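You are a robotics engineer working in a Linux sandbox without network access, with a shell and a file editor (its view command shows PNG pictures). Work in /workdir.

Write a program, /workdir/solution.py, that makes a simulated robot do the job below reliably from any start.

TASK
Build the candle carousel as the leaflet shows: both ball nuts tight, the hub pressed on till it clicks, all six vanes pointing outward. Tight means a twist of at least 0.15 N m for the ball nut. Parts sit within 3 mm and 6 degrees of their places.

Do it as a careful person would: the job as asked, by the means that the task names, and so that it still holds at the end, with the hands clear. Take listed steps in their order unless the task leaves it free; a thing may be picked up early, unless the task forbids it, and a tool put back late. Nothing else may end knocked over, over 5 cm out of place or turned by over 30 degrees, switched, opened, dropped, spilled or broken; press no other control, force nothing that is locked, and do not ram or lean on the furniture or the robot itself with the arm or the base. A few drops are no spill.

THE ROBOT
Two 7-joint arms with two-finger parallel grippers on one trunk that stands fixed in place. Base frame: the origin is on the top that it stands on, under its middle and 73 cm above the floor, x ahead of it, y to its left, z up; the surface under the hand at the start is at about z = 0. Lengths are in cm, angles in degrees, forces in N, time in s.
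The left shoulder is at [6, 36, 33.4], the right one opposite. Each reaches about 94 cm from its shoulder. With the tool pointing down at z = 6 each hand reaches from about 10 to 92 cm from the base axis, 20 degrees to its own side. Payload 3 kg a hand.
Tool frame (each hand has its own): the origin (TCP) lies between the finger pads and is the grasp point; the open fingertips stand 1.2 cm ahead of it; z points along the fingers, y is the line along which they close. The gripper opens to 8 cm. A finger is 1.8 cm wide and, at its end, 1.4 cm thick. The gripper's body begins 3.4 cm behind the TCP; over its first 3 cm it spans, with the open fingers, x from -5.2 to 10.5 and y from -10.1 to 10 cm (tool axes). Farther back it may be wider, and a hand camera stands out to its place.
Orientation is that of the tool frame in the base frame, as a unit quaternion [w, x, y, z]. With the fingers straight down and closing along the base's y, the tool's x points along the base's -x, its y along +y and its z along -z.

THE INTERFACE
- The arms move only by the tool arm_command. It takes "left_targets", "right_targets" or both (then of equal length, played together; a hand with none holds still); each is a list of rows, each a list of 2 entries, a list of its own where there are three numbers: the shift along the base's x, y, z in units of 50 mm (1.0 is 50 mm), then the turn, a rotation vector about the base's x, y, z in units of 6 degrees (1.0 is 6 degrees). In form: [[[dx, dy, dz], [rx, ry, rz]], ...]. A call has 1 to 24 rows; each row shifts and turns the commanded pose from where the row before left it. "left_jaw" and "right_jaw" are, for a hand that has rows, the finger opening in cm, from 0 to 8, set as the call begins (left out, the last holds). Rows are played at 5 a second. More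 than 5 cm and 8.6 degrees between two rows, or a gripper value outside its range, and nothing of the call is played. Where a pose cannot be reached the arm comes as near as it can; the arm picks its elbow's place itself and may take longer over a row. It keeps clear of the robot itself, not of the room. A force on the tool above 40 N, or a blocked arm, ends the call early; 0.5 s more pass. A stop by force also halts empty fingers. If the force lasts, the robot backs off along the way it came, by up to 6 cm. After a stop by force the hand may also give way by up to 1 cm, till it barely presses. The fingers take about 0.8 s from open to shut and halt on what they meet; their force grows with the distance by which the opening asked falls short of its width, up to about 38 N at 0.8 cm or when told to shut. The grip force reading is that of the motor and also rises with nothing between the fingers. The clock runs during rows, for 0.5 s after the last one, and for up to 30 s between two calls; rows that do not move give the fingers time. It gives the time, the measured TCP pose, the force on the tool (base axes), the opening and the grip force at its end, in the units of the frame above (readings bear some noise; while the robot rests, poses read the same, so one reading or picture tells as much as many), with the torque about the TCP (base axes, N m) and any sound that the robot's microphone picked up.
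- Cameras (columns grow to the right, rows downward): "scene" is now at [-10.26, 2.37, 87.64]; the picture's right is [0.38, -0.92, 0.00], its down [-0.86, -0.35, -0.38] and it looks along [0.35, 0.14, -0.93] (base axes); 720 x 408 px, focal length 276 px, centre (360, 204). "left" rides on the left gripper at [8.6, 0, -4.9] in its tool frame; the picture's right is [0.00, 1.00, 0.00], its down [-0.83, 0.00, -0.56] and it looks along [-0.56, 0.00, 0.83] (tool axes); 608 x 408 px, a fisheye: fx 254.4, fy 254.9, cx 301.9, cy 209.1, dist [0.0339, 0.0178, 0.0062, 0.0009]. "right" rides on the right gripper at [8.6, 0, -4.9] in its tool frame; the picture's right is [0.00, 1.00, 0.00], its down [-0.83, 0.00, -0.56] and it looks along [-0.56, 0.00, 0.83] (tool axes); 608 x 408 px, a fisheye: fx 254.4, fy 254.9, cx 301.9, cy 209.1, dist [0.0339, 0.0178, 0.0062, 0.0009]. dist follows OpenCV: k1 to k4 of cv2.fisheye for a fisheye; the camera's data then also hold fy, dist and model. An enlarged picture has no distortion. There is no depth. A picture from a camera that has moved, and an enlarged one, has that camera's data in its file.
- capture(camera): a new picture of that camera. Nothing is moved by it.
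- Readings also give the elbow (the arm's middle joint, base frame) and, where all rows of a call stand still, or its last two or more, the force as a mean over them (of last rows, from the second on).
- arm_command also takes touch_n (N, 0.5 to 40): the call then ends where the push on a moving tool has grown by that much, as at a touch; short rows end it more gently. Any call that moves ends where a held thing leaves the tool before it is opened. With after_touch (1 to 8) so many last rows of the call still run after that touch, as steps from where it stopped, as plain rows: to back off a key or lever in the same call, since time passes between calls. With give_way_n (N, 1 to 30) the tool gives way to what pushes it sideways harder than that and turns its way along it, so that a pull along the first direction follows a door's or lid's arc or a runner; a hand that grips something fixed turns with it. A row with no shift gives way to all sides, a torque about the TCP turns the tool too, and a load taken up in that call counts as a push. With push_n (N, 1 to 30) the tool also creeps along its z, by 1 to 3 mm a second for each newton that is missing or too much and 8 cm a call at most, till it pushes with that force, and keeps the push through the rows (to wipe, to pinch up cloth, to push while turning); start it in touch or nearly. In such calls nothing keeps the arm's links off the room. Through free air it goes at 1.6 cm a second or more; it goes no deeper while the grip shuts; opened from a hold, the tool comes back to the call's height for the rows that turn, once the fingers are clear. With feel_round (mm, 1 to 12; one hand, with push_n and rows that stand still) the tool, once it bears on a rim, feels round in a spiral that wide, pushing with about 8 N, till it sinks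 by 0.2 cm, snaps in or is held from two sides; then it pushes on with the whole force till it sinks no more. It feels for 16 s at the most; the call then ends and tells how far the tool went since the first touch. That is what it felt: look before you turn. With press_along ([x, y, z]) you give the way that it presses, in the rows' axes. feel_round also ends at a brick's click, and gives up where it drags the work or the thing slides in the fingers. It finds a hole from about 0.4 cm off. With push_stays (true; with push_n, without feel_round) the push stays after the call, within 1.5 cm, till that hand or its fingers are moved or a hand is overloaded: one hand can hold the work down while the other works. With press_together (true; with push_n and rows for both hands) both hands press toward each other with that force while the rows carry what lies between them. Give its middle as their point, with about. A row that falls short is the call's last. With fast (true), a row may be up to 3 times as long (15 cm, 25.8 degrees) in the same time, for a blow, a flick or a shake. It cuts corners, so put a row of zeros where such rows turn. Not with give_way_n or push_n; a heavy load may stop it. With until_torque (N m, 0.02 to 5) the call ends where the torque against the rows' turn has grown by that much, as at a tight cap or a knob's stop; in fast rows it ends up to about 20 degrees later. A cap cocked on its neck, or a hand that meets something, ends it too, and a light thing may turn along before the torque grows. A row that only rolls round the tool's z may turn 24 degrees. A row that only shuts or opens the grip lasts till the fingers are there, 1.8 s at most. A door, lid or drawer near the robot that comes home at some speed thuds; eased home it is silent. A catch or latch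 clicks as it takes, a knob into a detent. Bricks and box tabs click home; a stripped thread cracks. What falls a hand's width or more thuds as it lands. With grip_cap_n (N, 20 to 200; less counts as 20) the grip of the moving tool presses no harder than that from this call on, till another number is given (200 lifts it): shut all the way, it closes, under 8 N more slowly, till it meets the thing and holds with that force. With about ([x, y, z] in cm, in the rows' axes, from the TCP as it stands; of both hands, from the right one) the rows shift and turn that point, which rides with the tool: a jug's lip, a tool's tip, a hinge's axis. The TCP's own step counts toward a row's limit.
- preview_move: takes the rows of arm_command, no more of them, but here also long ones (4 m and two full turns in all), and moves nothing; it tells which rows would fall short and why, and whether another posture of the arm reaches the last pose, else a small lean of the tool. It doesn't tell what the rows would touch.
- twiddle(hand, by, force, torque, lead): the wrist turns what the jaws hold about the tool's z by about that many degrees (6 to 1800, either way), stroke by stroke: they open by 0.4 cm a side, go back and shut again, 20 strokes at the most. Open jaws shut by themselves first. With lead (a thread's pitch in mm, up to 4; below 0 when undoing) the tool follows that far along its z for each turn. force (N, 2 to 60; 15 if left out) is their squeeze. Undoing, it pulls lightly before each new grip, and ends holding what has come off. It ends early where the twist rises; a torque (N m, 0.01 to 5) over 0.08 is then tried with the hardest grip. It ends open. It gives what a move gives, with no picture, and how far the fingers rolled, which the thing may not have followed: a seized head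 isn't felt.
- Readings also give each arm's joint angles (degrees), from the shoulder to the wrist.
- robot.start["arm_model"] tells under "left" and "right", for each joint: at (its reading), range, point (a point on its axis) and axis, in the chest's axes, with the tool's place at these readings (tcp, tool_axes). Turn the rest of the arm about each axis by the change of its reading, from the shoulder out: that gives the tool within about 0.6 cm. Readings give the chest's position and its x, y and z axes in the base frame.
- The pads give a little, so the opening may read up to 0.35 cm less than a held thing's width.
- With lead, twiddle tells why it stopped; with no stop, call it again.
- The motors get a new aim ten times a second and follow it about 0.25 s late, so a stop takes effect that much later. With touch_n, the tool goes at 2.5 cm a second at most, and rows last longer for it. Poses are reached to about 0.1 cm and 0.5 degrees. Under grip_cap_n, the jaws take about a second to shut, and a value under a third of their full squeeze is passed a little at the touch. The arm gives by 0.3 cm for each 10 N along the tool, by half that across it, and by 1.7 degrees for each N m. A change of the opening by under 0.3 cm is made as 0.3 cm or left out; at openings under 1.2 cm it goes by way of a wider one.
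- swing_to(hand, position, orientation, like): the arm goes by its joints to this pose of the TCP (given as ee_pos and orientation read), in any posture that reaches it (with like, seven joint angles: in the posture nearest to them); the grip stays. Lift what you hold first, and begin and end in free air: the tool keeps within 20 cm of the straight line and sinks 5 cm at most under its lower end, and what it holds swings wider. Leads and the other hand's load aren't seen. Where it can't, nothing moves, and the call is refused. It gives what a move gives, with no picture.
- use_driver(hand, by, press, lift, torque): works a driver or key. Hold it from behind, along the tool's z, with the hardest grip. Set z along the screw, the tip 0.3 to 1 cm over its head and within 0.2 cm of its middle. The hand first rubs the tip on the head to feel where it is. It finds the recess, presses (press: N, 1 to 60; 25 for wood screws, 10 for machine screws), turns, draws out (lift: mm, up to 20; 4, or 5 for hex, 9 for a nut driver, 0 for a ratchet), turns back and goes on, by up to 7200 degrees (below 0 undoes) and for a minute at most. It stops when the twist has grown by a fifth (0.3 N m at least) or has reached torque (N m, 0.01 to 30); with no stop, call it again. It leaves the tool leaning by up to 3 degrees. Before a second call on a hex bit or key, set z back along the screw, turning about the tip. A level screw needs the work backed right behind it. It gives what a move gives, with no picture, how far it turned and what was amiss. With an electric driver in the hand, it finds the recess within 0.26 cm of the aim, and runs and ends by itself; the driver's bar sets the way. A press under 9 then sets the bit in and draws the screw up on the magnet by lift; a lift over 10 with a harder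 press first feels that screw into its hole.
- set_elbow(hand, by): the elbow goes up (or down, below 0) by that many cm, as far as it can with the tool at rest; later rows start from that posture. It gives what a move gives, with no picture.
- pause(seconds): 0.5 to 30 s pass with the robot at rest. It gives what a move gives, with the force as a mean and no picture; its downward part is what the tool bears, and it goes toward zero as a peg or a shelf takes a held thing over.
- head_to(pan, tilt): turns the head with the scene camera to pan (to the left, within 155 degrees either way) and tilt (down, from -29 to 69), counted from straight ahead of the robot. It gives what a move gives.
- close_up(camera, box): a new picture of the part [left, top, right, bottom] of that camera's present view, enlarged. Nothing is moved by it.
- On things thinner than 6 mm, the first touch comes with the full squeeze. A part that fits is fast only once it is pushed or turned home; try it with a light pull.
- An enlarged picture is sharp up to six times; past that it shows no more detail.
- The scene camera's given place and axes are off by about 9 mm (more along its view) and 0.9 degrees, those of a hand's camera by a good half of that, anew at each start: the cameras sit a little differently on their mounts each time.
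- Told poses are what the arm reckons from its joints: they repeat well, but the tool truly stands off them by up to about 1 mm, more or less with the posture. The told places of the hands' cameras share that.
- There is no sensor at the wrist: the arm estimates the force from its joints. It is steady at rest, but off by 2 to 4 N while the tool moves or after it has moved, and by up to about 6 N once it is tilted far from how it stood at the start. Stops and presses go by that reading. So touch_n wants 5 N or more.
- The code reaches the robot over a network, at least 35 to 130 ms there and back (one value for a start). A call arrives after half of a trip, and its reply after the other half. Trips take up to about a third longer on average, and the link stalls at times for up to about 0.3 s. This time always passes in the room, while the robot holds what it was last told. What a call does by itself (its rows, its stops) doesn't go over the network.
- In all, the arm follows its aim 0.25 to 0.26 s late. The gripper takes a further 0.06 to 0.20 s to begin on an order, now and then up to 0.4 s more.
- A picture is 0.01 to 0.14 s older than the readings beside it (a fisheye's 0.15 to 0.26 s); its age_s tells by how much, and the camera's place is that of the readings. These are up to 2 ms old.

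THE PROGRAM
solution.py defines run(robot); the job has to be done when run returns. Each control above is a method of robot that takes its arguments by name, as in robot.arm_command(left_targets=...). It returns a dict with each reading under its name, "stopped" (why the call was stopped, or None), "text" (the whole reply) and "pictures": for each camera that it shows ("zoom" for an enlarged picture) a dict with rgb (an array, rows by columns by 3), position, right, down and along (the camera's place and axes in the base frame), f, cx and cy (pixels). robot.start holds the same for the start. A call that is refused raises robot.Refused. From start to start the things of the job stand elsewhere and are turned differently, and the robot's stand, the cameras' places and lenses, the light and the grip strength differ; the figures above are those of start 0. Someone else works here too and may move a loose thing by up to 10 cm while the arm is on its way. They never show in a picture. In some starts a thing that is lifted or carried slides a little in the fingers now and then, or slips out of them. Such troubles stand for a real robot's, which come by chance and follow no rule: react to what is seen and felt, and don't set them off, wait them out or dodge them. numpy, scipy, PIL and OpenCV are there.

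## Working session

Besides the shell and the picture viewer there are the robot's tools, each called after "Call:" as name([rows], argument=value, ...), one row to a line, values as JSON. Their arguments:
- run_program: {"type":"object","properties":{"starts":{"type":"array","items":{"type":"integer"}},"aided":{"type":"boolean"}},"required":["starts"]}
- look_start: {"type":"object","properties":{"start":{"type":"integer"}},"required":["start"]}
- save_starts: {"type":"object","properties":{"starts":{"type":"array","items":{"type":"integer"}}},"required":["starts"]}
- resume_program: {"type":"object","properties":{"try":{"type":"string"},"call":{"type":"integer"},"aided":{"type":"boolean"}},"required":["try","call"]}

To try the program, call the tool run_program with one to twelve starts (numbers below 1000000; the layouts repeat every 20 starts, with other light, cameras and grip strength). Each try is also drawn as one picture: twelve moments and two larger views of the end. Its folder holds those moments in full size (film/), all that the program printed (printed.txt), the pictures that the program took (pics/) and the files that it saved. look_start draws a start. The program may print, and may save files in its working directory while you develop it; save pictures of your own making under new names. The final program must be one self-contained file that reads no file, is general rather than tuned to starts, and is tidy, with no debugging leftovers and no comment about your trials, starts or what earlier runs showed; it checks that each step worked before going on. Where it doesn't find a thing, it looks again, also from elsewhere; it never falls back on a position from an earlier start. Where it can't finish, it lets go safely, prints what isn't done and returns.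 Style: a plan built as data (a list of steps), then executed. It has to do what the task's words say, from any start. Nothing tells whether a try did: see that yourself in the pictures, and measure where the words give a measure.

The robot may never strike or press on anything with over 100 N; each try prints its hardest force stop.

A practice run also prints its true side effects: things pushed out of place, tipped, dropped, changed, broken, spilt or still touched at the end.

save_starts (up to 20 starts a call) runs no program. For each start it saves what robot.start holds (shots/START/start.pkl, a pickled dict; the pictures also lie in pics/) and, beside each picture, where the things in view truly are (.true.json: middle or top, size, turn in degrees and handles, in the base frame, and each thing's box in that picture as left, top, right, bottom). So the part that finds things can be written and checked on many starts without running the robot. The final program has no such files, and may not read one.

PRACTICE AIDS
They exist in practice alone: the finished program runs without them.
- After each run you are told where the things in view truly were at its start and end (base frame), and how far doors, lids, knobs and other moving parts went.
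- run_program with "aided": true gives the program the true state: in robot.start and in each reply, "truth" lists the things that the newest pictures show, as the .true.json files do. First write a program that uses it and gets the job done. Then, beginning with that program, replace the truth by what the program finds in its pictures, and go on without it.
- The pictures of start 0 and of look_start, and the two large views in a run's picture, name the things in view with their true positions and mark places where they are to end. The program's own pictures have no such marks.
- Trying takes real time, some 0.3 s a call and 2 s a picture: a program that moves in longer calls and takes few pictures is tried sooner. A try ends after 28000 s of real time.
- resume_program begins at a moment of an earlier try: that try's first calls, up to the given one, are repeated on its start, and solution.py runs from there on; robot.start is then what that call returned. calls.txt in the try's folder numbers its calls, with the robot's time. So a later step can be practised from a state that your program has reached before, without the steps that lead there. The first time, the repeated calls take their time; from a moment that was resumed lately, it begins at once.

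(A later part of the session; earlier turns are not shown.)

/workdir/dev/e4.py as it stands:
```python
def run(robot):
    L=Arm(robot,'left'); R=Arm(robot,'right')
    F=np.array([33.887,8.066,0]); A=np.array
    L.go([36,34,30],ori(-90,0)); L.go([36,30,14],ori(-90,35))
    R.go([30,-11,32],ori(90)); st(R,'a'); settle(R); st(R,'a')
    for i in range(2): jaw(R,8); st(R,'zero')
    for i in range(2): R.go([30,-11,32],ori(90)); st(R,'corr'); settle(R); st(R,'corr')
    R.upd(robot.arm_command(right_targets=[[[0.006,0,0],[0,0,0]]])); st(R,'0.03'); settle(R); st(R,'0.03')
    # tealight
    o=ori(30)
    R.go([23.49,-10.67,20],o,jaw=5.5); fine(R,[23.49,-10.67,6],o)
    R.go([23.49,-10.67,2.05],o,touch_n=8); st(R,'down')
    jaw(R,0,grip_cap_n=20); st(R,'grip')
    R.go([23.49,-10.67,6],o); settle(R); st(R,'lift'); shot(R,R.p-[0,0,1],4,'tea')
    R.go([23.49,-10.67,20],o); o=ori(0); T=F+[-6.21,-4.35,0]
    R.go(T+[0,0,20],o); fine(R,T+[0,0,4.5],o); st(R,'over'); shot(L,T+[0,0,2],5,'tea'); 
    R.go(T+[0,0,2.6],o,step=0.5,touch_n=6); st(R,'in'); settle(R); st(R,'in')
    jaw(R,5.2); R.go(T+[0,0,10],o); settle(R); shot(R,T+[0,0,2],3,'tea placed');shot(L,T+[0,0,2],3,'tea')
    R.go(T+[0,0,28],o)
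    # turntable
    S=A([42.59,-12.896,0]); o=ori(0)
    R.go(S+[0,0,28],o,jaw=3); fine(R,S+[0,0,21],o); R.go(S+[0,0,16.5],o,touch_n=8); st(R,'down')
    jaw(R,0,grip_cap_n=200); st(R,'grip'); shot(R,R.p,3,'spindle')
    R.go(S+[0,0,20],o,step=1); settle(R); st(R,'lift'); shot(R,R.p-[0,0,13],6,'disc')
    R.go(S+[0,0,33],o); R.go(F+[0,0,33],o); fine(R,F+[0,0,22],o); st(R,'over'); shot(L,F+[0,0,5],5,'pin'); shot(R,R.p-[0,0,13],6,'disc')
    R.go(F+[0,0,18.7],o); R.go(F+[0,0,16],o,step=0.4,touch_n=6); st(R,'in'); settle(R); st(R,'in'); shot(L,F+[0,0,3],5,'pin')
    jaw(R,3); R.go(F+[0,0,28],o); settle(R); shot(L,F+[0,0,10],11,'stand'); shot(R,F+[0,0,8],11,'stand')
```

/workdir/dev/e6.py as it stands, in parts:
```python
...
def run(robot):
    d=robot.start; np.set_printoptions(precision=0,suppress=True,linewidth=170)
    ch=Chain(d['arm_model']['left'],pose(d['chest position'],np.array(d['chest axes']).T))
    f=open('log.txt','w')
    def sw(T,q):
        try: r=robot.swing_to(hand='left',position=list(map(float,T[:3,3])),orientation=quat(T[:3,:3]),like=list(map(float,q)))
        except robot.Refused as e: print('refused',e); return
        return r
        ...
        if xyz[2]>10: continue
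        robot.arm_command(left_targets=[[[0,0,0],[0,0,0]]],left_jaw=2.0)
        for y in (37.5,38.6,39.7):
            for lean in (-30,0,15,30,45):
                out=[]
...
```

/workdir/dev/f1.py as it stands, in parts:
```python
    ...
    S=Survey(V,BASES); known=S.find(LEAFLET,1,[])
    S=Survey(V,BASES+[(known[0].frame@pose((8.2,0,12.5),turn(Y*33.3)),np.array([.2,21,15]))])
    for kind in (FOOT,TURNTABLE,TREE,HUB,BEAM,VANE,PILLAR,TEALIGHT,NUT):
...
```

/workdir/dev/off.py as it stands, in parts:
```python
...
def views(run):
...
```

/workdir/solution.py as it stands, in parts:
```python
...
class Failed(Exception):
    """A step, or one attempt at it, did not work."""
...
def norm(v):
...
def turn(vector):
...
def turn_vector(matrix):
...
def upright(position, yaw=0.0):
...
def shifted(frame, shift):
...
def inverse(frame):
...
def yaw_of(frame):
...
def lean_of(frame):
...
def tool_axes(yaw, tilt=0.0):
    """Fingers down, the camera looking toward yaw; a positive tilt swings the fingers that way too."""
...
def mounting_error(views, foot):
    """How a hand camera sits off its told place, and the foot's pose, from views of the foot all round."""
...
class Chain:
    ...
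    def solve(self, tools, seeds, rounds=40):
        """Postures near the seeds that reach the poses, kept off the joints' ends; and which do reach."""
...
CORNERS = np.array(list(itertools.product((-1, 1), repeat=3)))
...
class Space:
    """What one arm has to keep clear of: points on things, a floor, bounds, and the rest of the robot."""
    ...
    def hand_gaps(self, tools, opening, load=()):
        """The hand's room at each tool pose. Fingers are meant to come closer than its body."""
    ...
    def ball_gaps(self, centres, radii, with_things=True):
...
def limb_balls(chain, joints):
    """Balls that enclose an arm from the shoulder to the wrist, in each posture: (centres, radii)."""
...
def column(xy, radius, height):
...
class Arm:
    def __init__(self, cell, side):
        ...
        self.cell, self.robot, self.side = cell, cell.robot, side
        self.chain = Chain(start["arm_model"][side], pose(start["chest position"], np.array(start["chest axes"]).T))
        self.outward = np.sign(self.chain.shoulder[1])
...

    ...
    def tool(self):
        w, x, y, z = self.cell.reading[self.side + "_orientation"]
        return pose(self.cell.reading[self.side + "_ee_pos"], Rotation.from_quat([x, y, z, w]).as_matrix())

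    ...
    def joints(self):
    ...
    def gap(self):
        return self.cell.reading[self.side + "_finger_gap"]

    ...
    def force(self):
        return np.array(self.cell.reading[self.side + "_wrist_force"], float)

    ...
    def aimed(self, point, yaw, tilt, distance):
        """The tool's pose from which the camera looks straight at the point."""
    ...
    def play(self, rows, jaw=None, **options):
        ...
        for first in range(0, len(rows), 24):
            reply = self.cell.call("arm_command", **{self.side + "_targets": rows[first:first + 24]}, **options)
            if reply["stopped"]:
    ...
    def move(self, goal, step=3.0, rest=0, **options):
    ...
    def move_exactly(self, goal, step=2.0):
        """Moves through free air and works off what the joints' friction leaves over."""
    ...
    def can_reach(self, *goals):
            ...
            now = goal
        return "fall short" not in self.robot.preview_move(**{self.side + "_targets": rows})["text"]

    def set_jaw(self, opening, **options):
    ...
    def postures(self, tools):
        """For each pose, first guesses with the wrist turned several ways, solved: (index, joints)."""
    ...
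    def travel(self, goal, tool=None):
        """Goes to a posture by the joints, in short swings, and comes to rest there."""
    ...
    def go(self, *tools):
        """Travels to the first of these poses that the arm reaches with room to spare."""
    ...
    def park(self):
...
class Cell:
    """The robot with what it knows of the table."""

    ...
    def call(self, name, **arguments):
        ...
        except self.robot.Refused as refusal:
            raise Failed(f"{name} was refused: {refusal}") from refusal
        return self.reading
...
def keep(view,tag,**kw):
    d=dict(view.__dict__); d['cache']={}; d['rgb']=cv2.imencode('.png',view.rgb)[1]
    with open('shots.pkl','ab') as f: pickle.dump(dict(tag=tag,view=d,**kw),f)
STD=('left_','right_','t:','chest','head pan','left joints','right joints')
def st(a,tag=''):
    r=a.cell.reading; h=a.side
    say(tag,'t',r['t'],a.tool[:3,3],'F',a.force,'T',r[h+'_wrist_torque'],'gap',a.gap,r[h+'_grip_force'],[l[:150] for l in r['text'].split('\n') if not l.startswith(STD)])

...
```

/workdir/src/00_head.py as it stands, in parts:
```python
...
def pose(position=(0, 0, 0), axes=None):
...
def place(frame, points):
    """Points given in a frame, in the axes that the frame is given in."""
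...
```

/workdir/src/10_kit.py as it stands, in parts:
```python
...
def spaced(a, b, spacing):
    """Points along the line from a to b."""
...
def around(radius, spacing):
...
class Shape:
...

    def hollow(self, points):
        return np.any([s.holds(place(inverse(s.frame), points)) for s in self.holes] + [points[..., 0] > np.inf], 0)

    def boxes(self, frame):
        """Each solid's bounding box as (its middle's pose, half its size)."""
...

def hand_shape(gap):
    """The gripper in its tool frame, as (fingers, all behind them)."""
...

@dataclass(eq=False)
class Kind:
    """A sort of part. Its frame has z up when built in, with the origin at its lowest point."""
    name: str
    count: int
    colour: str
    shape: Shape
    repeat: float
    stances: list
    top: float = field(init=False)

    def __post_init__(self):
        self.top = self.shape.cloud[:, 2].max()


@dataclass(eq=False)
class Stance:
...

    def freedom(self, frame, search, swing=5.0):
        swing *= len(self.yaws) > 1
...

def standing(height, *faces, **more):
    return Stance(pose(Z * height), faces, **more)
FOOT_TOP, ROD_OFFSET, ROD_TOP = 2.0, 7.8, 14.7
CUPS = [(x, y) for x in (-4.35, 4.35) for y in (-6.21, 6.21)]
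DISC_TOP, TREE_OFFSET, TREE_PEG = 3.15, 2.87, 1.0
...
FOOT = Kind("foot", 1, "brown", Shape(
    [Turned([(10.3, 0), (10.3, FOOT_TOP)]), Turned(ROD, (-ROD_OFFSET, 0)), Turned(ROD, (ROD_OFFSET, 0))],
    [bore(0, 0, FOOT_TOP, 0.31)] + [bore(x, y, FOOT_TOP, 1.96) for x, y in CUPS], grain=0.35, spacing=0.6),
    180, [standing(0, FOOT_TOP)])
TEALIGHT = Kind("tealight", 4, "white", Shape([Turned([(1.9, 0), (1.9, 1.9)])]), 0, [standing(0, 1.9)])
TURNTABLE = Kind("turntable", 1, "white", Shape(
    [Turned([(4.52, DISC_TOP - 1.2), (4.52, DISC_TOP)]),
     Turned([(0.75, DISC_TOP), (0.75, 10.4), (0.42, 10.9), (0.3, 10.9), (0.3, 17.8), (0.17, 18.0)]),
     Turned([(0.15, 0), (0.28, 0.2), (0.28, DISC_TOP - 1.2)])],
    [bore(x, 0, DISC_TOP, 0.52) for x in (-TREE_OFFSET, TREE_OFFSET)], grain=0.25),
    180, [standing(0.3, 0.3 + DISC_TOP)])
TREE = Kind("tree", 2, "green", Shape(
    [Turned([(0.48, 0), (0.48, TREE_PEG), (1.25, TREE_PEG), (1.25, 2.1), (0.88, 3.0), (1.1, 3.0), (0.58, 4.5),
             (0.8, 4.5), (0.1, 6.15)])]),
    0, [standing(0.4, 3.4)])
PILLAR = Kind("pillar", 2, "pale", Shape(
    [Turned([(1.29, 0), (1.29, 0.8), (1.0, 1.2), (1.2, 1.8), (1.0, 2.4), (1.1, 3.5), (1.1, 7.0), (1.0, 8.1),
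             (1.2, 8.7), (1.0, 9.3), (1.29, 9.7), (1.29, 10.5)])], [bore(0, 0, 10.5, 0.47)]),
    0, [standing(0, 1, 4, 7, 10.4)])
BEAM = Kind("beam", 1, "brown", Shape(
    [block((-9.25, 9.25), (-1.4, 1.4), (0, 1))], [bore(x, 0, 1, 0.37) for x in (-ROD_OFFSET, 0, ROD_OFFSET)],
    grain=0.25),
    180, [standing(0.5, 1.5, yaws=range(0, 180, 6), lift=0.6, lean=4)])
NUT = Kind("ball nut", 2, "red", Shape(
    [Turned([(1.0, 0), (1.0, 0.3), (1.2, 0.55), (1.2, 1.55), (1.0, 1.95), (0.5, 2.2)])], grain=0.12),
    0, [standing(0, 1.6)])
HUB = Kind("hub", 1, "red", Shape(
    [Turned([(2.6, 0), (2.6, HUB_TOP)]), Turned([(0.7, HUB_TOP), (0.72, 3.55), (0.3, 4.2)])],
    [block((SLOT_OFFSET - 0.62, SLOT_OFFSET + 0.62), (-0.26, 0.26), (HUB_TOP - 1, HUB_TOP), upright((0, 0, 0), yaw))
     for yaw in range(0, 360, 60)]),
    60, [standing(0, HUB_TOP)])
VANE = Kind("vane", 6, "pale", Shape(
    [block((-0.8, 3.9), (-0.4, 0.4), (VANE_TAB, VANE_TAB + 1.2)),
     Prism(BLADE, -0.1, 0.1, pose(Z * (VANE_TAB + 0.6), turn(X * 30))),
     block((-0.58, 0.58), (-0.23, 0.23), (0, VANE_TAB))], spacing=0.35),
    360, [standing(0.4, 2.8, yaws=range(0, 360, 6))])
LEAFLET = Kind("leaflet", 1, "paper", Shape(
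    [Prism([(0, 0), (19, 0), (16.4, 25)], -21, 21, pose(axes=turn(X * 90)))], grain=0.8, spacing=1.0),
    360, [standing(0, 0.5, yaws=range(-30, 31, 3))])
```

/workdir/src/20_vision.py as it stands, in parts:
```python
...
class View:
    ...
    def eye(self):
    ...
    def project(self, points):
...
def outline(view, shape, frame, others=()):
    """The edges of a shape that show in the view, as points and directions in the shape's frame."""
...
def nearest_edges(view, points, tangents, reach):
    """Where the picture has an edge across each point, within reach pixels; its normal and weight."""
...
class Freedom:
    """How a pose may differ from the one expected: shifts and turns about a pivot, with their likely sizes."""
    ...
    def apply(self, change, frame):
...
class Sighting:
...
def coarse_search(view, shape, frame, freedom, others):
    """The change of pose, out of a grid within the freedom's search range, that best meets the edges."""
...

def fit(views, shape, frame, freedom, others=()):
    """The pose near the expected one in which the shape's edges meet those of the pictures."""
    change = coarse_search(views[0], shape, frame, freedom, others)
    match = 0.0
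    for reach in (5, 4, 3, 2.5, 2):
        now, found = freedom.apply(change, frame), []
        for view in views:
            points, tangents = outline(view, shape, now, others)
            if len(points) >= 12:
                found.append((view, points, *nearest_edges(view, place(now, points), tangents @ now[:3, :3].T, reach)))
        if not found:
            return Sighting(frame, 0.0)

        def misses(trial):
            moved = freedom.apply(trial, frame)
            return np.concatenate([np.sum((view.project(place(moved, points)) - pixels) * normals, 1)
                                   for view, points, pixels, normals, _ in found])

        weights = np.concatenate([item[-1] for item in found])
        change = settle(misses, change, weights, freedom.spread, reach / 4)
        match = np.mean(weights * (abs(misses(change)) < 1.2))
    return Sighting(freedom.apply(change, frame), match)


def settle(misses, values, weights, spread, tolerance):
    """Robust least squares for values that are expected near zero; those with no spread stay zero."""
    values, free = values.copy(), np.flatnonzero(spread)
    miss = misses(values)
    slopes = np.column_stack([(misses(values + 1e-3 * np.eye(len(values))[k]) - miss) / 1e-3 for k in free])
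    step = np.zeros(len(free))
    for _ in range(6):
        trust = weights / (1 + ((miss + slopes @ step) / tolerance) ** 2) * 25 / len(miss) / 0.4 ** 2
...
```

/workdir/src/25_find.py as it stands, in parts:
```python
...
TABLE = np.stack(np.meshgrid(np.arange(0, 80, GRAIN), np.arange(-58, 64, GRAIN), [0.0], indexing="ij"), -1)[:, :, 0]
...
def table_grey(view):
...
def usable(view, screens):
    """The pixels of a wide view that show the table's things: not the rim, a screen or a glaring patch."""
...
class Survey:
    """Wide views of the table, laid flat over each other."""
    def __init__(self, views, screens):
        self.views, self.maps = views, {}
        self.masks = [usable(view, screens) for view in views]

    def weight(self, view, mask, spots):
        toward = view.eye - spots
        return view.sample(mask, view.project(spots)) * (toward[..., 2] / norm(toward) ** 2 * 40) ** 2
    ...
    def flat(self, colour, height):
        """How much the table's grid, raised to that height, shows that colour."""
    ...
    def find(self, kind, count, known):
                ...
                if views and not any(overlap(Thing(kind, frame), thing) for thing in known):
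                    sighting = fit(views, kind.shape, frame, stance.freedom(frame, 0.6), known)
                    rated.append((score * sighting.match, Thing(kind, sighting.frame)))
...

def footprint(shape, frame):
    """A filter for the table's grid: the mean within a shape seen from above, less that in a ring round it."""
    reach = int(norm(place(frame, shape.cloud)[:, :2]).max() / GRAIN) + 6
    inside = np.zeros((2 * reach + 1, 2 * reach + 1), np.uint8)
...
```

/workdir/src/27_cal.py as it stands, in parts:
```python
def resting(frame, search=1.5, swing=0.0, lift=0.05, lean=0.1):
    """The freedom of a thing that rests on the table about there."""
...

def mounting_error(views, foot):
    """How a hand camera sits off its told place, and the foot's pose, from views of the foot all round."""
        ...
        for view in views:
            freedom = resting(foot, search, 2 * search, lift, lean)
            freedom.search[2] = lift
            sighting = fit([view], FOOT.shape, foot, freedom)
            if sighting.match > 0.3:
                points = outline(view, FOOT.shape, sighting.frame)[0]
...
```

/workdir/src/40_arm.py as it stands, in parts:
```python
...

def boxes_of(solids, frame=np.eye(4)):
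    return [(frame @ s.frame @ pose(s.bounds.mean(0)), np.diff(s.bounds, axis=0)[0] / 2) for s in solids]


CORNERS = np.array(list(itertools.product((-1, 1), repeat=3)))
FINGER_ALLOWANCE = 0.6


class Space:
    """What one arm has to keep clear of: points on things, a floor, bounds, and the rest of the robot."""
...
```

```bash
cd /workdir; python3 - <<'EOF'
import re
p='/workdir/src/10_kit.py'; s=open(p).read()
a=s.index('    def freedom(self, frame'); b=s.index('def standing(')
s=s[:a].rstrip()+'\n\n\n'+s[b:]
s=s.replace('(16.4, 25)','(14.3, 26.4)')
a=s.index('    def boxes(self, frame)'); b=s.index('def hand_shape')
s=s[:a].rstrip()+'\n\n\n'+s[b:]
a=s.index('    def hollow(self'); b=s.index('def hand_shape')
s=s[:a].rstrip()+'''


def boxes_of(solids, frame=np.eye(4)):
    """Each solid's bounding box as (its middle's pose, half its size)."""
    return [(frame @ s.frame @ pose(s.bounds.mean(0)), np.diff(s.bounds, axis=0)[0] / 2) for s in solids]


'''+s[b:]
s=s.replace('''def standing(height''','''@dataclass(eq=False)
class Thing:
    """One part, where it was last seen. Once built in, it rides on its carrier."""
    kind: Kind
    frame: np.ndarray
    carrier: "Thing" = None

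    @property
    def position(self):
        return self.frame[:3, 3]

    def cloud(self):
        return place(self.frame, self.kind.shape.cloud)


def standing(height''')
s=s.replace('standing(0.3, 0.3 + DISC_TOP)','standing(0.35, 0.35 + DISC_TOP)')
open(p,'w').write(s)

p='/workdir/src/40_arm.py'; s=open(p).read()
a=s.index('@dataclass(eq=False)\nclass Thing'); b=s.index('CORNERS =')
s=s[:a]+s[b:]
open(p,'w').write(s)

p='/workdir/src/20_vision.py'; s=open(p).read()
a=s.index('@dataclass\nclass Sighting')
s=s[:a]+'''def resting(frame, search, swing=0.0, lift=0.1, lean=0.2):
    """The freedom of a thing that stands about there."""
    return Freedom(pose(frame[:3, 3]), np.array([search, search, lift, lean, lean, swing]),
                   np.array([search, search, lift * (lift > 0.3), 0, 0, swing]))


'''+s[a:]
a=s.index('def fit('); b=s.index('def settle')
s=s[:a]+'''def fit(views, shape, frame, freedom, others=()):
    """The pose near the expected one in which the shape's edges meet those of the pictures."""
    values = np.r_[coarse_search(views[0], shape, frame, freedom, others), 0.0]
    match = 0.0
    for reach in (5, 4, 3, 2.5, 2):
        now, found = freedom.apply(values[:6], frame), []
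        for view in views:
            points, tangents = outline(view, shape, now, others)
            if len(points) >= 12:
                found.append((view, points, *nearest_edges(view, place(now, points), tangents @ now[:3, :3].T, reach)))
        if not found:
            return Sighting(frame, 0.0)
        middle = found[0][1].mean(0)

        def misses(trial):
            """The last value lets the thing look a little larger or smaller than it is known to be."""
            moved = freedom.apply(trial[:6], frame)
            return np.concatenate([
                np.sum((view.project(place(moved, points + (points - middle) * trial[6] / 100)) - pixels) * normals, 1)
                for view, points, pixels, normals, _ in found])

        weights = np.concatenate([item[-1] for item in found])
        values = settle(misses, values, weights, np.r_[freedom.spread, SIZE_DOUBT], reach / 4)
        match = np.mean(weights * (abs(misses(values)) < 1.2))
    return Sighting(freedom.apply(values[:6], frame), match)


SIZE_DOUBT = 0.3


'''+s[b:]
open(p,'w').write(s)

p='/workdir/src/25_find.py'; s=open(p).read()
s=s.replace("sighting = fit(views, kind.shape, frame, stance.freedom(frame, 0.6), known)",
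"""swing = 5 if len(stance.yaws) > 1 else kind.repeat / 2
                    sighting = fit(views, kind.shape, frame, resting(frame, 0.6, swing, stance.lift, stance.lean), known)""")
s=re.sub(r" *say\(.*\n","",s)
open(p,'w').write(s)

p='/workdir/src/27_cal.py'; s=open(p).read()
a=s.index('def mounting_error'); s='\n\n'+s[a:]
s=re.sub(r" *say\(.*\n","",s)
s=s.replace('''            freedom = resting(foot, search, 2 * search, lift, lean)
            freedom.search[2] = lift
            sighting = fit([view], FOOT.shape, foot, freedom)
''','''            sighting = fit([view], FOOT.shape, foot, resting(foot, search, 2 * search, lift, lean))
''')
open(p,'w').write(s)
EOF
sed -i 's/pose((8.2,0,12.5),turn(Y\*33.3))/pose((7.15,0,13.2),turn(Y*28.5))/' dev/f1.py
python3 dev/f1.py [1,4,5,3]
```

```text
1 14 21 [('leaf', 51.8, 3.0, 0.3, -1), ('foot', 33.7, 8.0, -0.1, -90), ('turn', 42.4, -13.0, 0.4, 0), ('tree', 38.9, -28.0, 0.4, 0), ('tree', 39.0, -22.5, 0.4, 0), ('hub', 49.5, -24.0, 0.0, -18), ('beam', 43.3, 36.2, 0.8, 110), ('vane', 29.7, 29.9, 0.4, -90), ('vane', 29.6, 43.8, 0.4, -90), ('vane', 24.5, 43.8, 0.4, -89), ('vane', 34.8, 43.8, 0.4, -90), ('vane', 34.9, 29.8, 0.4, -90), ('vane', 24.5, 29.9, 0.4, -90), ('pill', 20.3, -4.3, -0.0, 0), ('pill', 32.6, -13.9, -0.0, 0), ('teal', 22.6, -17.8, -0.1, 0), ('teal', 23.5, -10.7, -0.0, 0), ('teal', 12.4, -15.1, -0.1, 0), ('teal', 32.8, -6.5, -0.0, 0), ('ball', 26.7, -26.5, -0.1, 0), ('ball', 31.9, -24.5, -0.1, 0)]
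4 12 21 [('leaf', 53.9, 11.0, 0.2, 0), ('foot', 29.3, 5.4, 0.0, 76), ('turn', 42.6, -13.1, 0.3, 0), ('tree', 39.0, -22.7, 0.4, 0), ('tree', 39.5, -28.3, 0.4, 0), ('hub', 51.4, -23.7, 0.0, 22), ('beam', 43.1, 31.5, 0.9, 75), ('vane', 29.8, 29.7, 0.4, -90), ('vane', 29.8, 43.8, 0.4, -90), ('vane', 24.5, 29.7, 0.4, -89), ('vane', 34.9, 29.8, 0.4, -90), ('vane', 24.5, 43.7, 0.4, -89), ('vane', 35.0, 43.8, 0.4, -91), ('pill', 31.9, -11.4, -0.0, 0), ('pill', 29.5, -19.1, -0.1, 0), ('teal', 10.3, -8.4, -0.1, 0), ('teal', 22.6, -11.5, -0.1, 0), ('teal', 24.5, -33.8, 0.0, 0), ('teal', 12.0, -18.6, -0.1, 0), ('ball', 44.4, -33.4, -0.0, 0), ('ball', 26.7, -25.6, -0.0, 0)]
5 13 21 [('leaf', 53.0, 1.1, 0.2, 3), ('foot', 29.8, 5.9, 0.0, -83), ('turn', 42.5, -13.0, 0.3, 1), ('tree', 39.2, -28.3, 0.4, 0), ('tree', 38.9, -22.6, 0.3, 0), ('hub', 50.1, -28.0, -0.0, -31), ('beam', 46.0, 24.6, 0.2, 88), ('vane', 29.6, 29.8, 0.4, -90), ('vane', 24.3, 43.7, 0.4, -89), ('vane', 29.6, 43.8, 0.4, -90), ('vane', 24.4, 29.8, 0.4, -89), ('vane', 34.8, 29.8, 0.4, -90), ('vane', 34.8, 43.8, 0.4, -90), ('pill', 30.9, -12.6, -0.0, 0), ('pill', 29.9, -19.3, -0.1, 0), ('teal', 23.1, -19.7, -0.1, 0), ('teal', 16.6, -20.8, -0.1, 0), ('teal', 12.9, -7.3, -0.1, 0), ('teal', 25.6, -10.2, -0.1, 0), ('ball', 32.6, -31.1, -0.0, 0), ('ball', 23.7, -26.5, -0.1, 0)]
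3 15 21 [('leaf', 52.2, 2.8, 0.1, 3), ('foot', 31.6, 5.5, -0.1, 83), ('turn', 42.3, -12.9, 0.4, 1), ('tree', 38.8, -22.5, 0.4, 0), ('tree', 39.3, -28.2, 0.4, 0), ('hub', 49.5, -27.8, 0.0, -2), ('beam', 42.1, 30.2, -0.4, 98), ('vane', 29.8, 43.7, 0.4, -90), ('vane', 24.6, 43.7, 0.4, -90), ('vane', 29.8, 29.8, 0.4, -91), ('vane', 35.0, 43.7, 0.4, -91), ('vane', 24.5, 29.8, 0.4, -90), ('vane', 34.9, 29.7, 0.4, -90), ('pill', 33.5, -10.8, 0.1, 0), ('pill', 28.9, -15.8, 0.0, 0), ('teal', 15.2, -13.7, -0.1, 0), ('teal', 21.9, -10.1, -0.0, 0), ('teal', 17.4, -22.4, -0.1, 0), ('teal', 22.3, -30.4, -0.0, 0), ('ball', 33.4, -29.6, -0.1, 0), ('ball', 29.0, -22.9, -0.1, 0)]
```

```bash
cd /workdir; cat > src/50_cell.py <<'EOF'


# ---------------------------------------------------------------------------- the work place

UNSEEN_HEIGHT = 28.0
KIT = (FOOT, TURNTABLE, TREE, HUB, BEAM, VANE, PILLAR, TEALIGHT, NUT)


class Cell:
    """The robot with what it knows of the table."""

    def __init__(self, robot):
        self.robot, self.reading = robot, robot.start
        self.things, self.stands, self.floor = [], np.zeros((0, 3)), UNSEEN_HEIGHT
        self.bounds = np.array([(-35.0, -62.0, 0.0), (80.0, 62.0, 0.0)])
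        self.left, self.right = self.arms = Arm(self, "left"), Arm(self, "right")

    def call(self, name, **arguments):
        try:
            self.reading = getattr(self.robot, name)(**arguments)
        except self.robot.Refused as refusal:
            raise Failed(f"{name} was refused: {refusal}") from refusal
        return self.reading

    def other(self, arm):
        return self.left if arm is self.right else self.right

    def all(self, kind):
        return [thing for thing in self.things if thing.kind is kind]

    def loose(self, kind):
        return [thing for thing in self.all(kind) if thing.carrier is None]

    def relocate(self, thing, frame):
        """Notes a thing's new pose; what it carries goes along."""
        for rider in self.things:
            if rider.carrier is thing:
                self.relocate(rider, frame @ inverse(thing.frame) @ rider.frame)
        thing.frame = frame

    def space(self, arm, without=(), parked=False):
        other = self.other(arm)
        things = [t for t in self.things if t not in without and t is not arm.held]
        points = [t.cloud() for t in things] + [column((0, 0), 6.5, 14), column(other.chain.shoulder[:2], 10, 40)]
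        centres, radii = limb_balls(other.chain, other.joints)
        hand = place(other.tool, [(0, 0, -3), (0, -6, -7), (0, 6, -7), (6, 0, -7)])
        mast = spaced((-4, 0, 10), (-10, 0, 95), 6)
        limbs = [(mast, np.full(len(mast), 6.0))]
        if not parked:
            limbs += [(centres[0], radii + 2), (hand, np.full(len(hand), 8.0))]
        limbs = np.vstack([c for c, _ in limbs]), np.concatenate([r for _, r in limbs])
        return Space(np.vstack(points + [self.stands]), self.floor, self.bounds, limbs,
                     column(arm.chain.shoulder[:2], 9.0, 40).astype(np.float32))

    # looking about

    def survey_of(self, views):
        screens = [(pose(arm.chain.shoulder * (X + Y) + Z * 20), np.array([9.0, 9, 20])) for arm in self.arms]
        screens += [(pose(Z * 10), np.array([5.0, 5, 10]))]
        screens += [(thing.frame @ LEAFLET_FACE[0], LEAFLET_FACE[1]) for thing in self.all(LEAFLET)]
        return Survey(views, screens)

    def overview(self, arm, x, y, yaw=0.0):
        """A wide picture from high over a place."""
        self.other(arm).park()
        arm.go(*[arm.aimed(np.array([x + ahead, y, 0]), yaw, tilt, distance)
                 for ahead in (0, 6, 12) for distance in (44, 50) for tilt in (-25, -10)])
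        return arm.look()

    def calibrate(self, arm, foot):
        """Looks at the foot from several sides to learn how the hand's camera sits. Gives the wide views."""
        close, wide = [], []
        rim = np.vstack([around(11.5, 3) * 11.5, around(9, 3) * 9 + Z * 15])
        for yaw, tilt in ((-90, 5), (-80, -28), (0, -15), (70, -25), (35, 5), (-40, 0)):
            if len(close) < 4:
                try:
                    arm.go(*[arm.aimed(foot.position + Z * 2, yaw * arm.outward, tilt, d) for d in range(36, 54, 4)])
                except Failed:
                    continue
                close.append(arm.look(place(foot.frame, rim)))
                if yaw:
                    wide.append(arm.look())
        arm.mounting, foot.frame = mounting_error(close, foot.frame)
        return wide

    def take_stock(self):
        """Finds the foot, checks both hand cameras on it, then finds the leaflet and all the parts."""
        for arm in self.arms:
            arm.move(shifted(arm.tool, Z * max(0.0, 36 - arm.tool[2, 3])))
        views = []
        for arm, sides in ((self.right, (-20, 0, 20)), (self.left, (36,))):
            own = []
            for y in sides:
                own.append(self.overview(arm, 36, y))
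                self.things = self.things or self.survey_of(own[-1:]).find(FOOT, 1, [])
                if self.things:
                    break
            else:
                raise Failed("the foot was not found")
            own += self.calibrate(arm, self.things[0])
            for view in own:
                view.camera = view.told @ arm.mounting
            views += own
        self.things += self.survey_of(views).find(LEAFLET, 1, self.things)
        survey = self.survey_of(views)
        for kind in KIT[1:]:
            self.things += survey.find(kind, kind.count, self.things)
        self.stands = survey.stands([t for t in self.things if t.kind.colour == "brown"])
        self.floor = 0.0
EOF
cat >> src/10_kit.py <<'EOF'
LEAFLET_FACE = (pose((7.15, 0, 13.2), turn(Y * 28.5)), np.array([0.2, 21, 15]))
EOF
python3 - <<'EOF'
p='/workdir/src/25_find.py'; s=open(p).read()
s=s.replace('''        self.masks = [usable(view, screens) for view in views]
''','''        self.masks = [usable(view, screens) for view in views]
        for view in views:
            view.grey = table_grey(view)
''')
s=s.replace('''

def footprint(''','''
    def stands(self, apart_from):
        """Points on the tops of the low wooden racks and holders."""
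        patches = cv2.morphologyEx((self.flat("tan", STAND_HEIGHT) > 0.55).astype(np.uint8), cv2.MORPH_OPEN, np.ones((3, 3)))
        points = TABLE[::2, ::2][patches[::2, ::2] > 0] + Z * STAND_HEIGHT
        for thing in apart_from:
            points = points[cKDTree(thing.cloud()[:, :2]).query(points[:, :2])[0] > 0.6]
        return points


STAND_HEIGHT = 1.4


def footprint(''')
open(p,'w').write(s)
EOF
cat > src/60_work.py <<'EOF'


# ---------------------------------------------------------------------------- choosing how to do a step

@dataclass(eq=False)
class Grasp:
    """Ways to hold a part: the pads meet it at a point of its own frame, so far ahead of the TCP."""
    point: tuple
    width: float
    depth: float
    tilt: float = 0.0
    yaws: tuple = tuple(range(0, 360, 15))
    cost: float = 0.0
    play: float = 1.4

    @property
    def opening(self):
        return self.width + self.play

    def tool(self, yaw):
        axes = tool_axes(yaw, self.tilt)
        return pose(self.point - axes[:, 2] * self.depth, axes)


@dataclass(eq=False)
class Step:
    """Puts one part in one of its free seats, which are poses in the carrier's frame.
    The part goes down by `entry` from where it first meets its seat until it is home."""
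    text: str
    kind: Kind
    carrier: Kind
    seats: list
    entry: float
    grasps: list


@dataclass(eq=False)
class Station:
    """A pose of the hand at work, with the pose above it that it comes from and the posture there."""
    tool: np.ndarray
    above: np.ndarray
    joints: np.ndarray
    cost: float


@dataclass(eq=False)
class Way:
    arm: "Arm"
    thing: Thing
    grasp: Grasp
    yaw: float
    seat: np.ndarray
    pick: Station
    put: Station
    cost: float


LEAST_ROOM = 0.6


def stations(arm, space, tools, rise, opening, load=()):
    """For each pose the best way to come straight down to it from that much higher, or None."""
    keys = [tuple(np.round(tool[:3], 2).ravel() + 0.0) for tool in tools]
    tools = np.array(list(dict(zip(keys, tools)).values()))
    lifts = np.linspace(0, rise, int(rise / 2) + 2)
    gaps = space.hand_gaps(tools, opening)
    for lift in lifts[1:]:
        fit_ = gaps > LEAST_ROOM
        if fit_.any():
            gaps[fit_] = np.minimum(gaps[fit_], space.hand_gaps(tools[fit_] + pose(Z * lift) - np.eye(4), opening))
    best = {}
    clear = np.flatnonzero(gaps > LEAST_ROOM)
    if len(clear):
        index, low = arm.postures(tools[clear])
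        index = clear[index]
    if len(clear) and len(index):
        above = tools[index] + pose(Z * rise) - np.eye(4)
        high, reached = arm.chain.solve(above, low, 20)
        limbs = np.minimum(*[space.ball_gaps(*limb_balls(arm.chain, joints)) for joints in (low, high)])
        room = np.minimum(arm.chain.room(low), arm.chain.room(high))
        costs = (np.maximum(2 - gaps[index], 0) ** 2 + 3 * np.maximum(1 - room, 0) ** 2 + abs(low[:, 4]) / 120
                 + 0.3 * np.maximum(3 - limbs, 0))
        for k in np.argsort(-costs):
            if reached[k] and limbs[k] > 1 and room[k] > 0.2 and abs(high[k] - low[k]).max() < 25 + 3 * rise:
                best[index[k]] = Station(tools[index[k]], above[k], high[k], costs[k])
    order = {key: k for k, key in enumerate(dict.fromkeys(keys))}
    return [best.get(order[key]) for key in keys]


def seat_turns(kind):
    """The turns about its own axis that leave a part looking the same."""
    return [upright((0, 0, 0), yaw) for yaw in np.arange(0, 360, kind.repeat or 15)]


class Builder:
    def __init__(self, cell):
        self.cell, self.arm, self.shunned = cell, cell.left, []

    def carrier(self, step):
        return self.cell.all(step.carrier)[0]

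    def free_seats(self, step):
        carrier = self.carrier(step)
        taken = [thing for thing in self.cell.all(step.kind) if thing.carrier]
        return [seat for seat in step.seats
                if all(norm(thing.position - (carrier.frame @ seat)[:3, 3]) > 0.9 for thing in taken)]

    def ways(self, step, arm, grasp):
        carrier, found = self.carrier(step), []
        seats = [seat @ spin for seat in self.free_seats(step) for spin in seat_turns(step.kind)]
        holds = [grasp.tool(yaw) for yaw in grasp.yaws]
        rise = max(3.5, step.kind.top - grasp.point[2] + 2.5)
        for thing in self.cell.loose(step.kind):
            space = self.cell.space(arm, [thing], parked=True)
            picks = stations(arm, space, [thing.frame @ hold for hold in holds], rise, grasp.opening)
            found += [(thing, yaw, hold, pick) for yaw, hold, pick in zip(grasp.yaws, holds, picks) if pick]
        pairs = [(*item, seat) for item in found for seat in seats]
        if not pairs:
            return []
        puts = stations(arm, self.cell.space(arm, parked=True), [carrier.frame @ pair[4] @ pair[2] for pair in pairs],
                        step.entry + 2, grasp.width + 0.8)
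        return [Way(arm, thing, grasp, yaw, seat, pick, put, grasp.cost + pick.cost + put.cost + 0.4 * (arm is not self.arm)
                    + abs(pick.joints - put.joints).max() / 300)
                for (thing, yaw, _, pick, seat), put in zip(pairs, puts) if put]

    def choose(self, step):
        """The roomiest way to take a loose part to a free seat."""
        best = None
        for grasp in sorted(step.grasps, key=lambda grasp: grasp.cost):
            for arm in (self.arm, self.cell.other(self.arm)):
                if best is None or best.cost > grasp.cost + 0.4 * (arm is not self.arm) + 0.5:
                    ways = self.ways(step, arm, grasp) + [best] * (best is not None)
                    best = min(ways, key=lambda way: way.cost, default=None)
        if best is None:
            raise Failed(f"no hand can take a {step.kind.name} to its place")
        return best

    # seeing

    def neighbours(self, thing):
        return [other for other in self.cell.things
                if other is not thing and norm(other.position[:2] - thing.position[:2]) < 22 and other.kind is not LEAFLET]

    def locate(self, thing, views, search, at=None):
        """Measures a thing that stands about where it was last seen; `at` is the place on it that matters."""
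        stance = thing.kind.stances[0]
        freedom = resting(thing.frame, search, 3 * search * (thing.kind.repeat > 0), max(stance.lift, 0.15), stance.lean)
        if at is not None:
            freedom.pivot = pose(at)
        sighting = fit(views, thing.kind.shape, thing.frame, freedom, self.neighbours(thing))
        if sighting.match < 0.3:
            raise Failed(f"the {thing.kind.name} is not where it was")
        self.cell.relocate(thing, sighting.frame)

    def check_grip(self, arm, view, grasp, slide):
        """Measures how the held part sits in the fingers."""
        thing = arm.held
        freedom = Freedom(arm.tool @ pose(Z * grasp.depth), np.array([0.15, 0.05, 0.02 + 0.1 * slide, 1, 3, 3 * (thing.kind.repeat > 0)]),
                          np.array([0.3, 0, 0.8, 0, 8, 0]) * slide)
        sighting = fit([view], thing.kind.shape, arm.tool @ arm.grip, freedom)
        if sighting.match < 0.3:
            raise Failed(f"the {thing.kind.name} does not sit in the fingers as it should")
        thing.frame, arm.grip = sighting.frame, inverse(arm.tool) @ sighting.frame

    # handling

    def pick(self, way):
        arm, thing, grasp = way.arm, way.thing, way.grasp
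        self.cell.other(arm).park()
        self.arm = arm
        arm.set_jaw(grasp.opening)
        arm.travel(way.pick.joints, way.pick.above)
        first = arm.look()
        self.locate(thing, [first], 1.0)
        goal = thing.frame @ grasp.tool(way.yaw)
        rise = way.pick.above[2, 3] - way.pick.tool[2, 3]
        if not arm.can_reach(shifted(goal, Z * rise), goal):
            raise Failed(f"the arm does not get down to the {thing.kind.name}")
        arm.move(shifted(goal, Z * rise))
        if arm.move(goal, 0.5, rest=2, touch_n=8):
            raise Failed(f"the hand met something on its way to the {thing.kind.name}")
        self.locate(thing, [arm.look(thing.cloud()), first], 0.3)
        arm.move_exactly(thing.frame @ grasp.tool(way.yaw))
        arm.set_jaw(0)
        if abs(arm.gap - grasp.width + 0.1) > 0.35:
            raise Failed(f"the fingers missed the {thing.kind.name}")
        arm.held, arm.grip = thing, inverse(arm.tool) @ thing.frame
        if arm.move(shifted(arm.tool, Z * rise), 1.0, rest=1):
            raise Failed(f"the {thing.kind.name} did not come up")
        self.check_grip(arm, arm.look(place(arm.tool @ arm.grip, thing.kind.shape.cloud)), grasp, 1.0)

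    def put(self, step, way):
        arm, thing, carrier = way.arm, way.thing, self.carrier(step)

        def tool_at(height):
            return shifted(carrier.frame @ way.seat, Z * height) @ inverse(arm.grip)

        def mouth():
            return (carrier.frame @ way.seat)[:3, 3] + Z * step.entry

        arm.travel(way.put.joints, way.put.above)
        first = arm.look()
        self.check_grip(arm, first, way.grasp, 1.0)
        self.locate(carrier, [first], 1.0, mouth())
        arm.move(tool_at(step.entry + 0.4), 1.0, rest=2)
        second = arm.look(np.vstack([place(arm.tool @ arm.grip, thing.kind.shape.cloud), mouth() + CORNERS * (3, 3, 0)]))
        self.check_grip(arm, second, way.grasp, 0.2)
        self.locate(carrier, [second, first], 0.3, mouth())
        arm.move_exactly(tool_at(step.entry + 0.25))
        arm.move(tool_at(step.entry - 0.5), 0.1, touch_n=7) or arm.move(tool_at(-0.25), 0.1 if step.entry < 3 else 0.5, touch_n=7)
        thing.frame = arm.tool @ arm.grip
        short = thing.position[2] - mouth()[2] + step.entry
        if short > 0.3:
            raise Failed(f"the {thing.kind.name} stopped {short:.1f} cm short of its seat")
        arm.set_jaw(way.grasp.width + 0.8)
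        arm.held, thing.carrier = None, carrier
        arm.move(shifted(arm.tool, Z * max(3.5, step.kind.top - way.grasp.point[2] + 2.5)), 1.5, rest=2)
        self.locate(thing, [arm.look(thing.cloud())], 0.3)

    def carry_out(self, step):
        way = self.choose(step)
        self.pick(way)
        self.put(step, way)
EOF
cat > src/70_plan.py <<'EOF'


# ---------------------------------------------------------------------------- the plan

def seats(places, yaw=0.0):
    return [upright(at, yaw) for at in places]


CUP_DEPTH, PIN_DEPTH, SPINDLE_TOP = 0.8, 1.0, 18.0
BEAM_LEVEL = FOOT_TOP + PILLAR.top
RODS = (-ROD_OFFSET, ROD_OFFSET)

SET_TEALIGHT = Step(
    "set a tealight in its recess", TEALIGHT, FOOT, seats((x, y, FOOT_TOP - CUP_DEPTH) for x, y in CUPS), CUP_DEPTH,
    [Grasp((0, 0, 1.5 + abs(tilt) / 150), 3.8, 0.7, tilt, cost=abs(tilt) / 20) for tilt in (0, -15, 15, -30, -45)])
SET_TURNTABLE = Step(
    "stand the turntable's pin in the foot", TURNTABLE, FOOT, seats([(0, 0, FOOT_TOP - PIN_DEPTH)], 90), PIN_DEPTH,
    [Grasp((0, 0, 16.0), 0.6, 0.33, play=2.4)])
SET_TREE = Step(
    "stand a tree in the turntable", TREE, TURNTABLE,
    seats((x, 0, DISC_TOP - TREE_PEG) for x in (-TREE_OFFSET, TREE_OFFSET)), TREE_PEG,
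    [Grasp((0, 0, 2.1), 2.5, 0.4, tilt, cost=cost) for tilt, cost in ((-45, 0), (-35, 0.2), (-55, 0.4))])
SET_PILLAR = Step(
    "slide a pillar over a rod", PILLAR, FOOT, seats((x, 0, FOOT_TOP) for x in RODS), ROD_TOP - FOOT_TOP,
    [Grasp((0, 0, 10.0), 2.58, 0.4, tilt, cost=abs(tilt) / 15) for tilt in (0, -15, 15, -30)])

PLAN = [SET_TEALIGHT] * 4 + [SET_TURNTABLE] + [SET_TREE] * 2 + [SET_PILLAR] * 2
EOF
cat > dev/hooks.py <<'EOF'

# ======== development hooks
import pickle, time, traceback, base64, zlib
np.set_printoptions(precision=2,suppress=True,linewidth=170)
LOGF=open('log.txt','w'); NCALL=[0]; NVIEW=[0]; T0=time.time()
def say(*a): print(*[round(float(x),2) if isinstance(x,(float,np.floating)) else x for x in a],file=LOGF,flush=True)
def dump(d):
    with open('shots.pkl','ab') as f: pickle.dump(d,f)
def keep(view,tag,**kw):
    d=dict(view.__dict__); d['cache']={}; d['rgb']=cv2.imencode('.png',view.rgb)[1]
    dump(dict(tag=tag,view=d,**kw))
STD=('left_','right_','t:','chest','head pan','left joints','right joints')
def extra(r): return [l[:170] for l in r['text'].split('\n') if l and not l.startswith(STD)]
def st(a,tag=''):
    r=a.cell.reading; h=a.side
    say(tag,'t',r['t'],a.tool[:3,3],'F',a.force,'T',r[h+'_wrist_torque'],'gap',a.gap,r[h+'_grip_force'],extra(r))
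class Proxy:
    def __init__(s,r): s.r=r; s.start=r.start; s.Refused=r.Refused
    def __getattr__(s,name):
        f=getattr(s.r,name)
        def g(**k):
            try: r=f(**k)
            except s.Refused as e: say('  REFUSED',name,str(e)[:200]); raise
            NCALL[0]+=1
            h=k.get('hand') or ('left' if 'left_targets' in k else 'right' if 'right_targets' in k else None)
            if name=='preview_move':
                if 'fall short' in r['text']: say('  #%d preview'%NCALL[0],r['text'][:300])
            elif h:
                o={a:b for a,b in k.items() if a not in('hand','left_targets','right_targets','position','orientation','like')}
                say('  #%d'%NCALL[0],name[:5],h[0],len(k.get(h+'_targets',[])),o or '','t',r['t'],np.array(r[h+'_ee_pos']),'F',np.array(r[h+'_wrist_force']).round(1),'g',r[h+'_finger_gap'],r['stopped'] or '',[l for l in extra(r) if 'ound' in l or 'lick' in l or name in('twiddle',)] or '')
            return r
        return g
_look=Arm.look
def look(s,points=None):
    v=_look(s,points); v.id=NVIEW[0]; NVIEW[0]+=1; keep(v,'v',side=s.side,tool=s.tool,gap=s.gap,call=NCALL[0]); return v
Arm.look=look
_fit=fit; QUIET=[True]; FITS=[]
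def fit(views,shape,frame,freedom,others=()):
    s=_fit(views,shape,frame,freedom,others)
    if not QUIET[0]:
        name=[k.name for k in (*KIT,LEAFLET) if k.shape is shape]; name=name[0] if name else '?'
        say('  fit',name,[v.id for v in views],'m',s.match,s.frame[:3,3],'d',s.frame[:3,3]-frame[:3,3],turn_vector(s.frame[:3,:3]@frame[:3,:3].T).round(1),'lean',lean_of(s.frame))
        with open('fits.pkl','ab') as f: pickle.dump(dict(name=name,ids=[v.id for v in views],start=frame,frame=s.frame,match=s.match,freedom=dict(freedom.__dict__),others=[(o.kind.name,o.frame) for o in others]),f)
    return s
_find=Survey.find
def find(s,*a,**k):
    q=QUIET[0]; QUIET[0]=True; r=_find(s,*a,**k); QUIET[0]=q
    say('  found',[(t.kind.name,*t.position.round(1).tolist(),round(yaw_of(t.frame)),round(lean_of(t.frame))) for t in r]); return r
Survey.find=find
_choose=Builder.choose
def choose(s,*a,**k):
    t=time.process_time(); w=_choose(s,*a,**k)
    ty=lambda T: round(np.degrees(np.arctan2(-T[0,1],T[1,1])))
    say('WAY',w.thing.kind.name,w.thing.position,w.arm.side,'tilt',w.grasp.tilt,'yaws',ty(w.pick.tool),ty(w.put.tool),'cost',w.cost,w.pick.cost,w.put.cost,w.pick.joints.round(),w.put.joints.round(),'cpu',time.process_time()-t); return w
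Builder.choose=choose
def save_state(cell,tag):
    s={k:v for k,v in cell.robot.start.items() if k!='pictures'}
    s['pictures']={a.side:{**a.lens,'rgb':a.lens['rgb'].shape} for a in cell.arms}
    d=dict(start=s,ncall=NCALL[0],reading={k:v for k,v in cell.reading.items() if k not in('pictures','arm_model')},
        things=[(t.kind.name,t.frame,cell.things.index(t.carrier) if t.carrier else None) for t in cell.things],stands=cell.stands,
        arms=[(a.mounting,cell.things.index(a.held) if a.held else None,a.grip) for a in cell.arms])
    pickle.dump(d,open(f'state_{tag}.pkl','wb')); say('STATE',tag,'call',NCALL[0],'real',round(time.time()-T0))
def restore(robot,d):
    s=d['start']
    for p in s['pictures'].values():
        if isinstance(p['rgb'],tuple): p['rgb']=np.zeros(p['rgb'],np.uint8)
    robot.start=s; cell=Cell(robot); cell.reading=d['reading']; NCALL[0]=d['ncall']
    K={k.name:k for k in (*KIT,LEAFLET)}
    cell.things=[Thing(K[n],f) for n,f,c in d['things']]
    for t,(n,f,c) in zip(cell.things,d['things']): t.carrier=None if c is None else cell.things[c]
    cell.stands=d['stands']; cell.floor=0.0
    for a,(m,h,g) in zip(cell.arms,d['arms']): a.mounting=m; a.held=None if h is None else cell.things[h]; a.grip=g
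    return cell
def begin(robot):
    robot=Proxy(robot)
    if 'STATE' in globals(): cell=restore(robot,pickle.loads(zlib.decompress(base64.b64decode(STATE))))
    else:
        cell=Cell(robot); cell.take_stock(); save_state(cell,0)
    QUIET[0]=False
    return cell
EOF
cat > tools/b.sh <<'EOF'
#!/bin/bash
# usage: b.sh experiment.py [run state]
cd /workdir; cat src/*.py dev/hooks.py $1 > solution.py
if [ -n "$2" ]; then python3 - "$2" "$3" <<'PY'
import sys,glob,base64,zlib,pickle
f=glob.glob(f'/workdir/runs/{sys.argv[1]}*/state_{sys.argv[2]}.pkl')[0]; b=open(f,'rb').read()
open('/workdir/solution.py','a').write(f"\nSTATE={base64.b64encode(zlib.compress(b))!r}\n"); print(f,'call',pickle.loads(b)['ncall'])
PY
fi
python3 -m py_compile solution.py; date
EOF
cat > dev/e9.py <<'EOF'

def run(robot):
    cell=begin(robot); b=Builder(cell)
    done=sum(t.carrier is not None for t in cell.things)
    try:
        for k,step in list(enumerate(PLAN))[done:UPTO]:
            b.carry_out(step); save_state(cell,k+1)
    except Exception as e:
        say(traceback.format_exc()); print('FAILED',e)
UPTO=2
EOF
tools/b.sh dev/e9.py
```

```text
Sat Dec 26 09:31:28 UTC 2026
```

Call:
run_program(starts=[3])

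```text
start 3: the program ran to its end; ended at 78 s after 57 calls; force stops 0; side effects: carousel candle is still touched; picture: runs/012_start3/film.png
truly, at the start (base frame, cm): carousel foot middle [31.6, 5.5, 7.4], turned -97.0 degrees; tall tealight middle [21.9, -10.1, 1.0], turned -84.0 degrees; tall tealight middle [15.1, -13.7, 1.0], turned -111.0 degrees; tall tealight middle [17.4, -22.4, 1.0], turned -119.0 degrees; tall tealight middle [22.1, -30.4, 1.0], turned -79.0 degrees; turntable with spindle middle [42.5, -13.0, 9.3], turned -90.0 degrees; turned tree middle [39.0, -22.7, 3.5], turned -90.0 degrees; turned pillar middle [33.6, -10.8, 5.3], turned -100.0 degrees; turned tree middle [39.0, -28.3, 3.5], turned -90.0 degrees; turned pillar middle [28.9, -15.9, 5.3], turned -77.0 degrees; cross beam middle [42.0, 30.3, 0.5], turned -82.0 degrees; wooden vane middle [24.5, 39.9, 1.9], turned -90.0 degrees; wooden vane middle [29.7, 39.9, 1.9], turned -90.0 degrees; wooden vane middle [34.9, 39.9, 1.9], turned -90.0 degrees; wooden vane middle [24.5, 25.9, 1.9], turned -90.0 degrees; wooden vane middle [29.7, 25.9, 1.9], turned -90.0 degrees
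truly, at the end (base frame, cm): carousel foot middle [31.6, 5.5, 7.4], turned -97.0 degrees; tall tealight middle [21.8, -10.1, 4.5], turned -84.0 degrees; tall tealight middle [15.1, -13.7, 1.0], turned -111.0 degrees; tall tealight middle [17.4, -22.4, 1.0], turned -119.0 degrees; tall tealight middle [22.1, -30.4, 1.0], turned -79.0 degrees; turntable with spindle middle [42.5, -13.0, 9.3], turned -90.0 degrees; turned tree middle [39.0, -22.7, 3.5], turned -90.0 degrees; turned pillar middle [33.6, -10.8, 5.3], turned -100.0 degrees; turned tree middle [39.0, -28.3, 3.5], turned -90.0 degrees; turned pillar middle [28.9, -15.9, 5.3], turned -77.0 degrees; cross beam middle [42.0, 30.3, 0.5], turned -82.0 degrees; wooden vane middle [24.5, 39.9, 1.9], turned -90.0 degrees; wooden vane middle [29.7, 39.9, 1.9], turned -90.0 degrees; wooden vane middle [34.9, 39.9, 1.9], turned -90.0 degrees; wooden vane middle [24.5, 25.9, 1.9], turned -90.0 degrees; wooden vane middle [29.7, 25.9, 1.9], turned -90.0 degrees
FAILED there is no clear way for the arm
```

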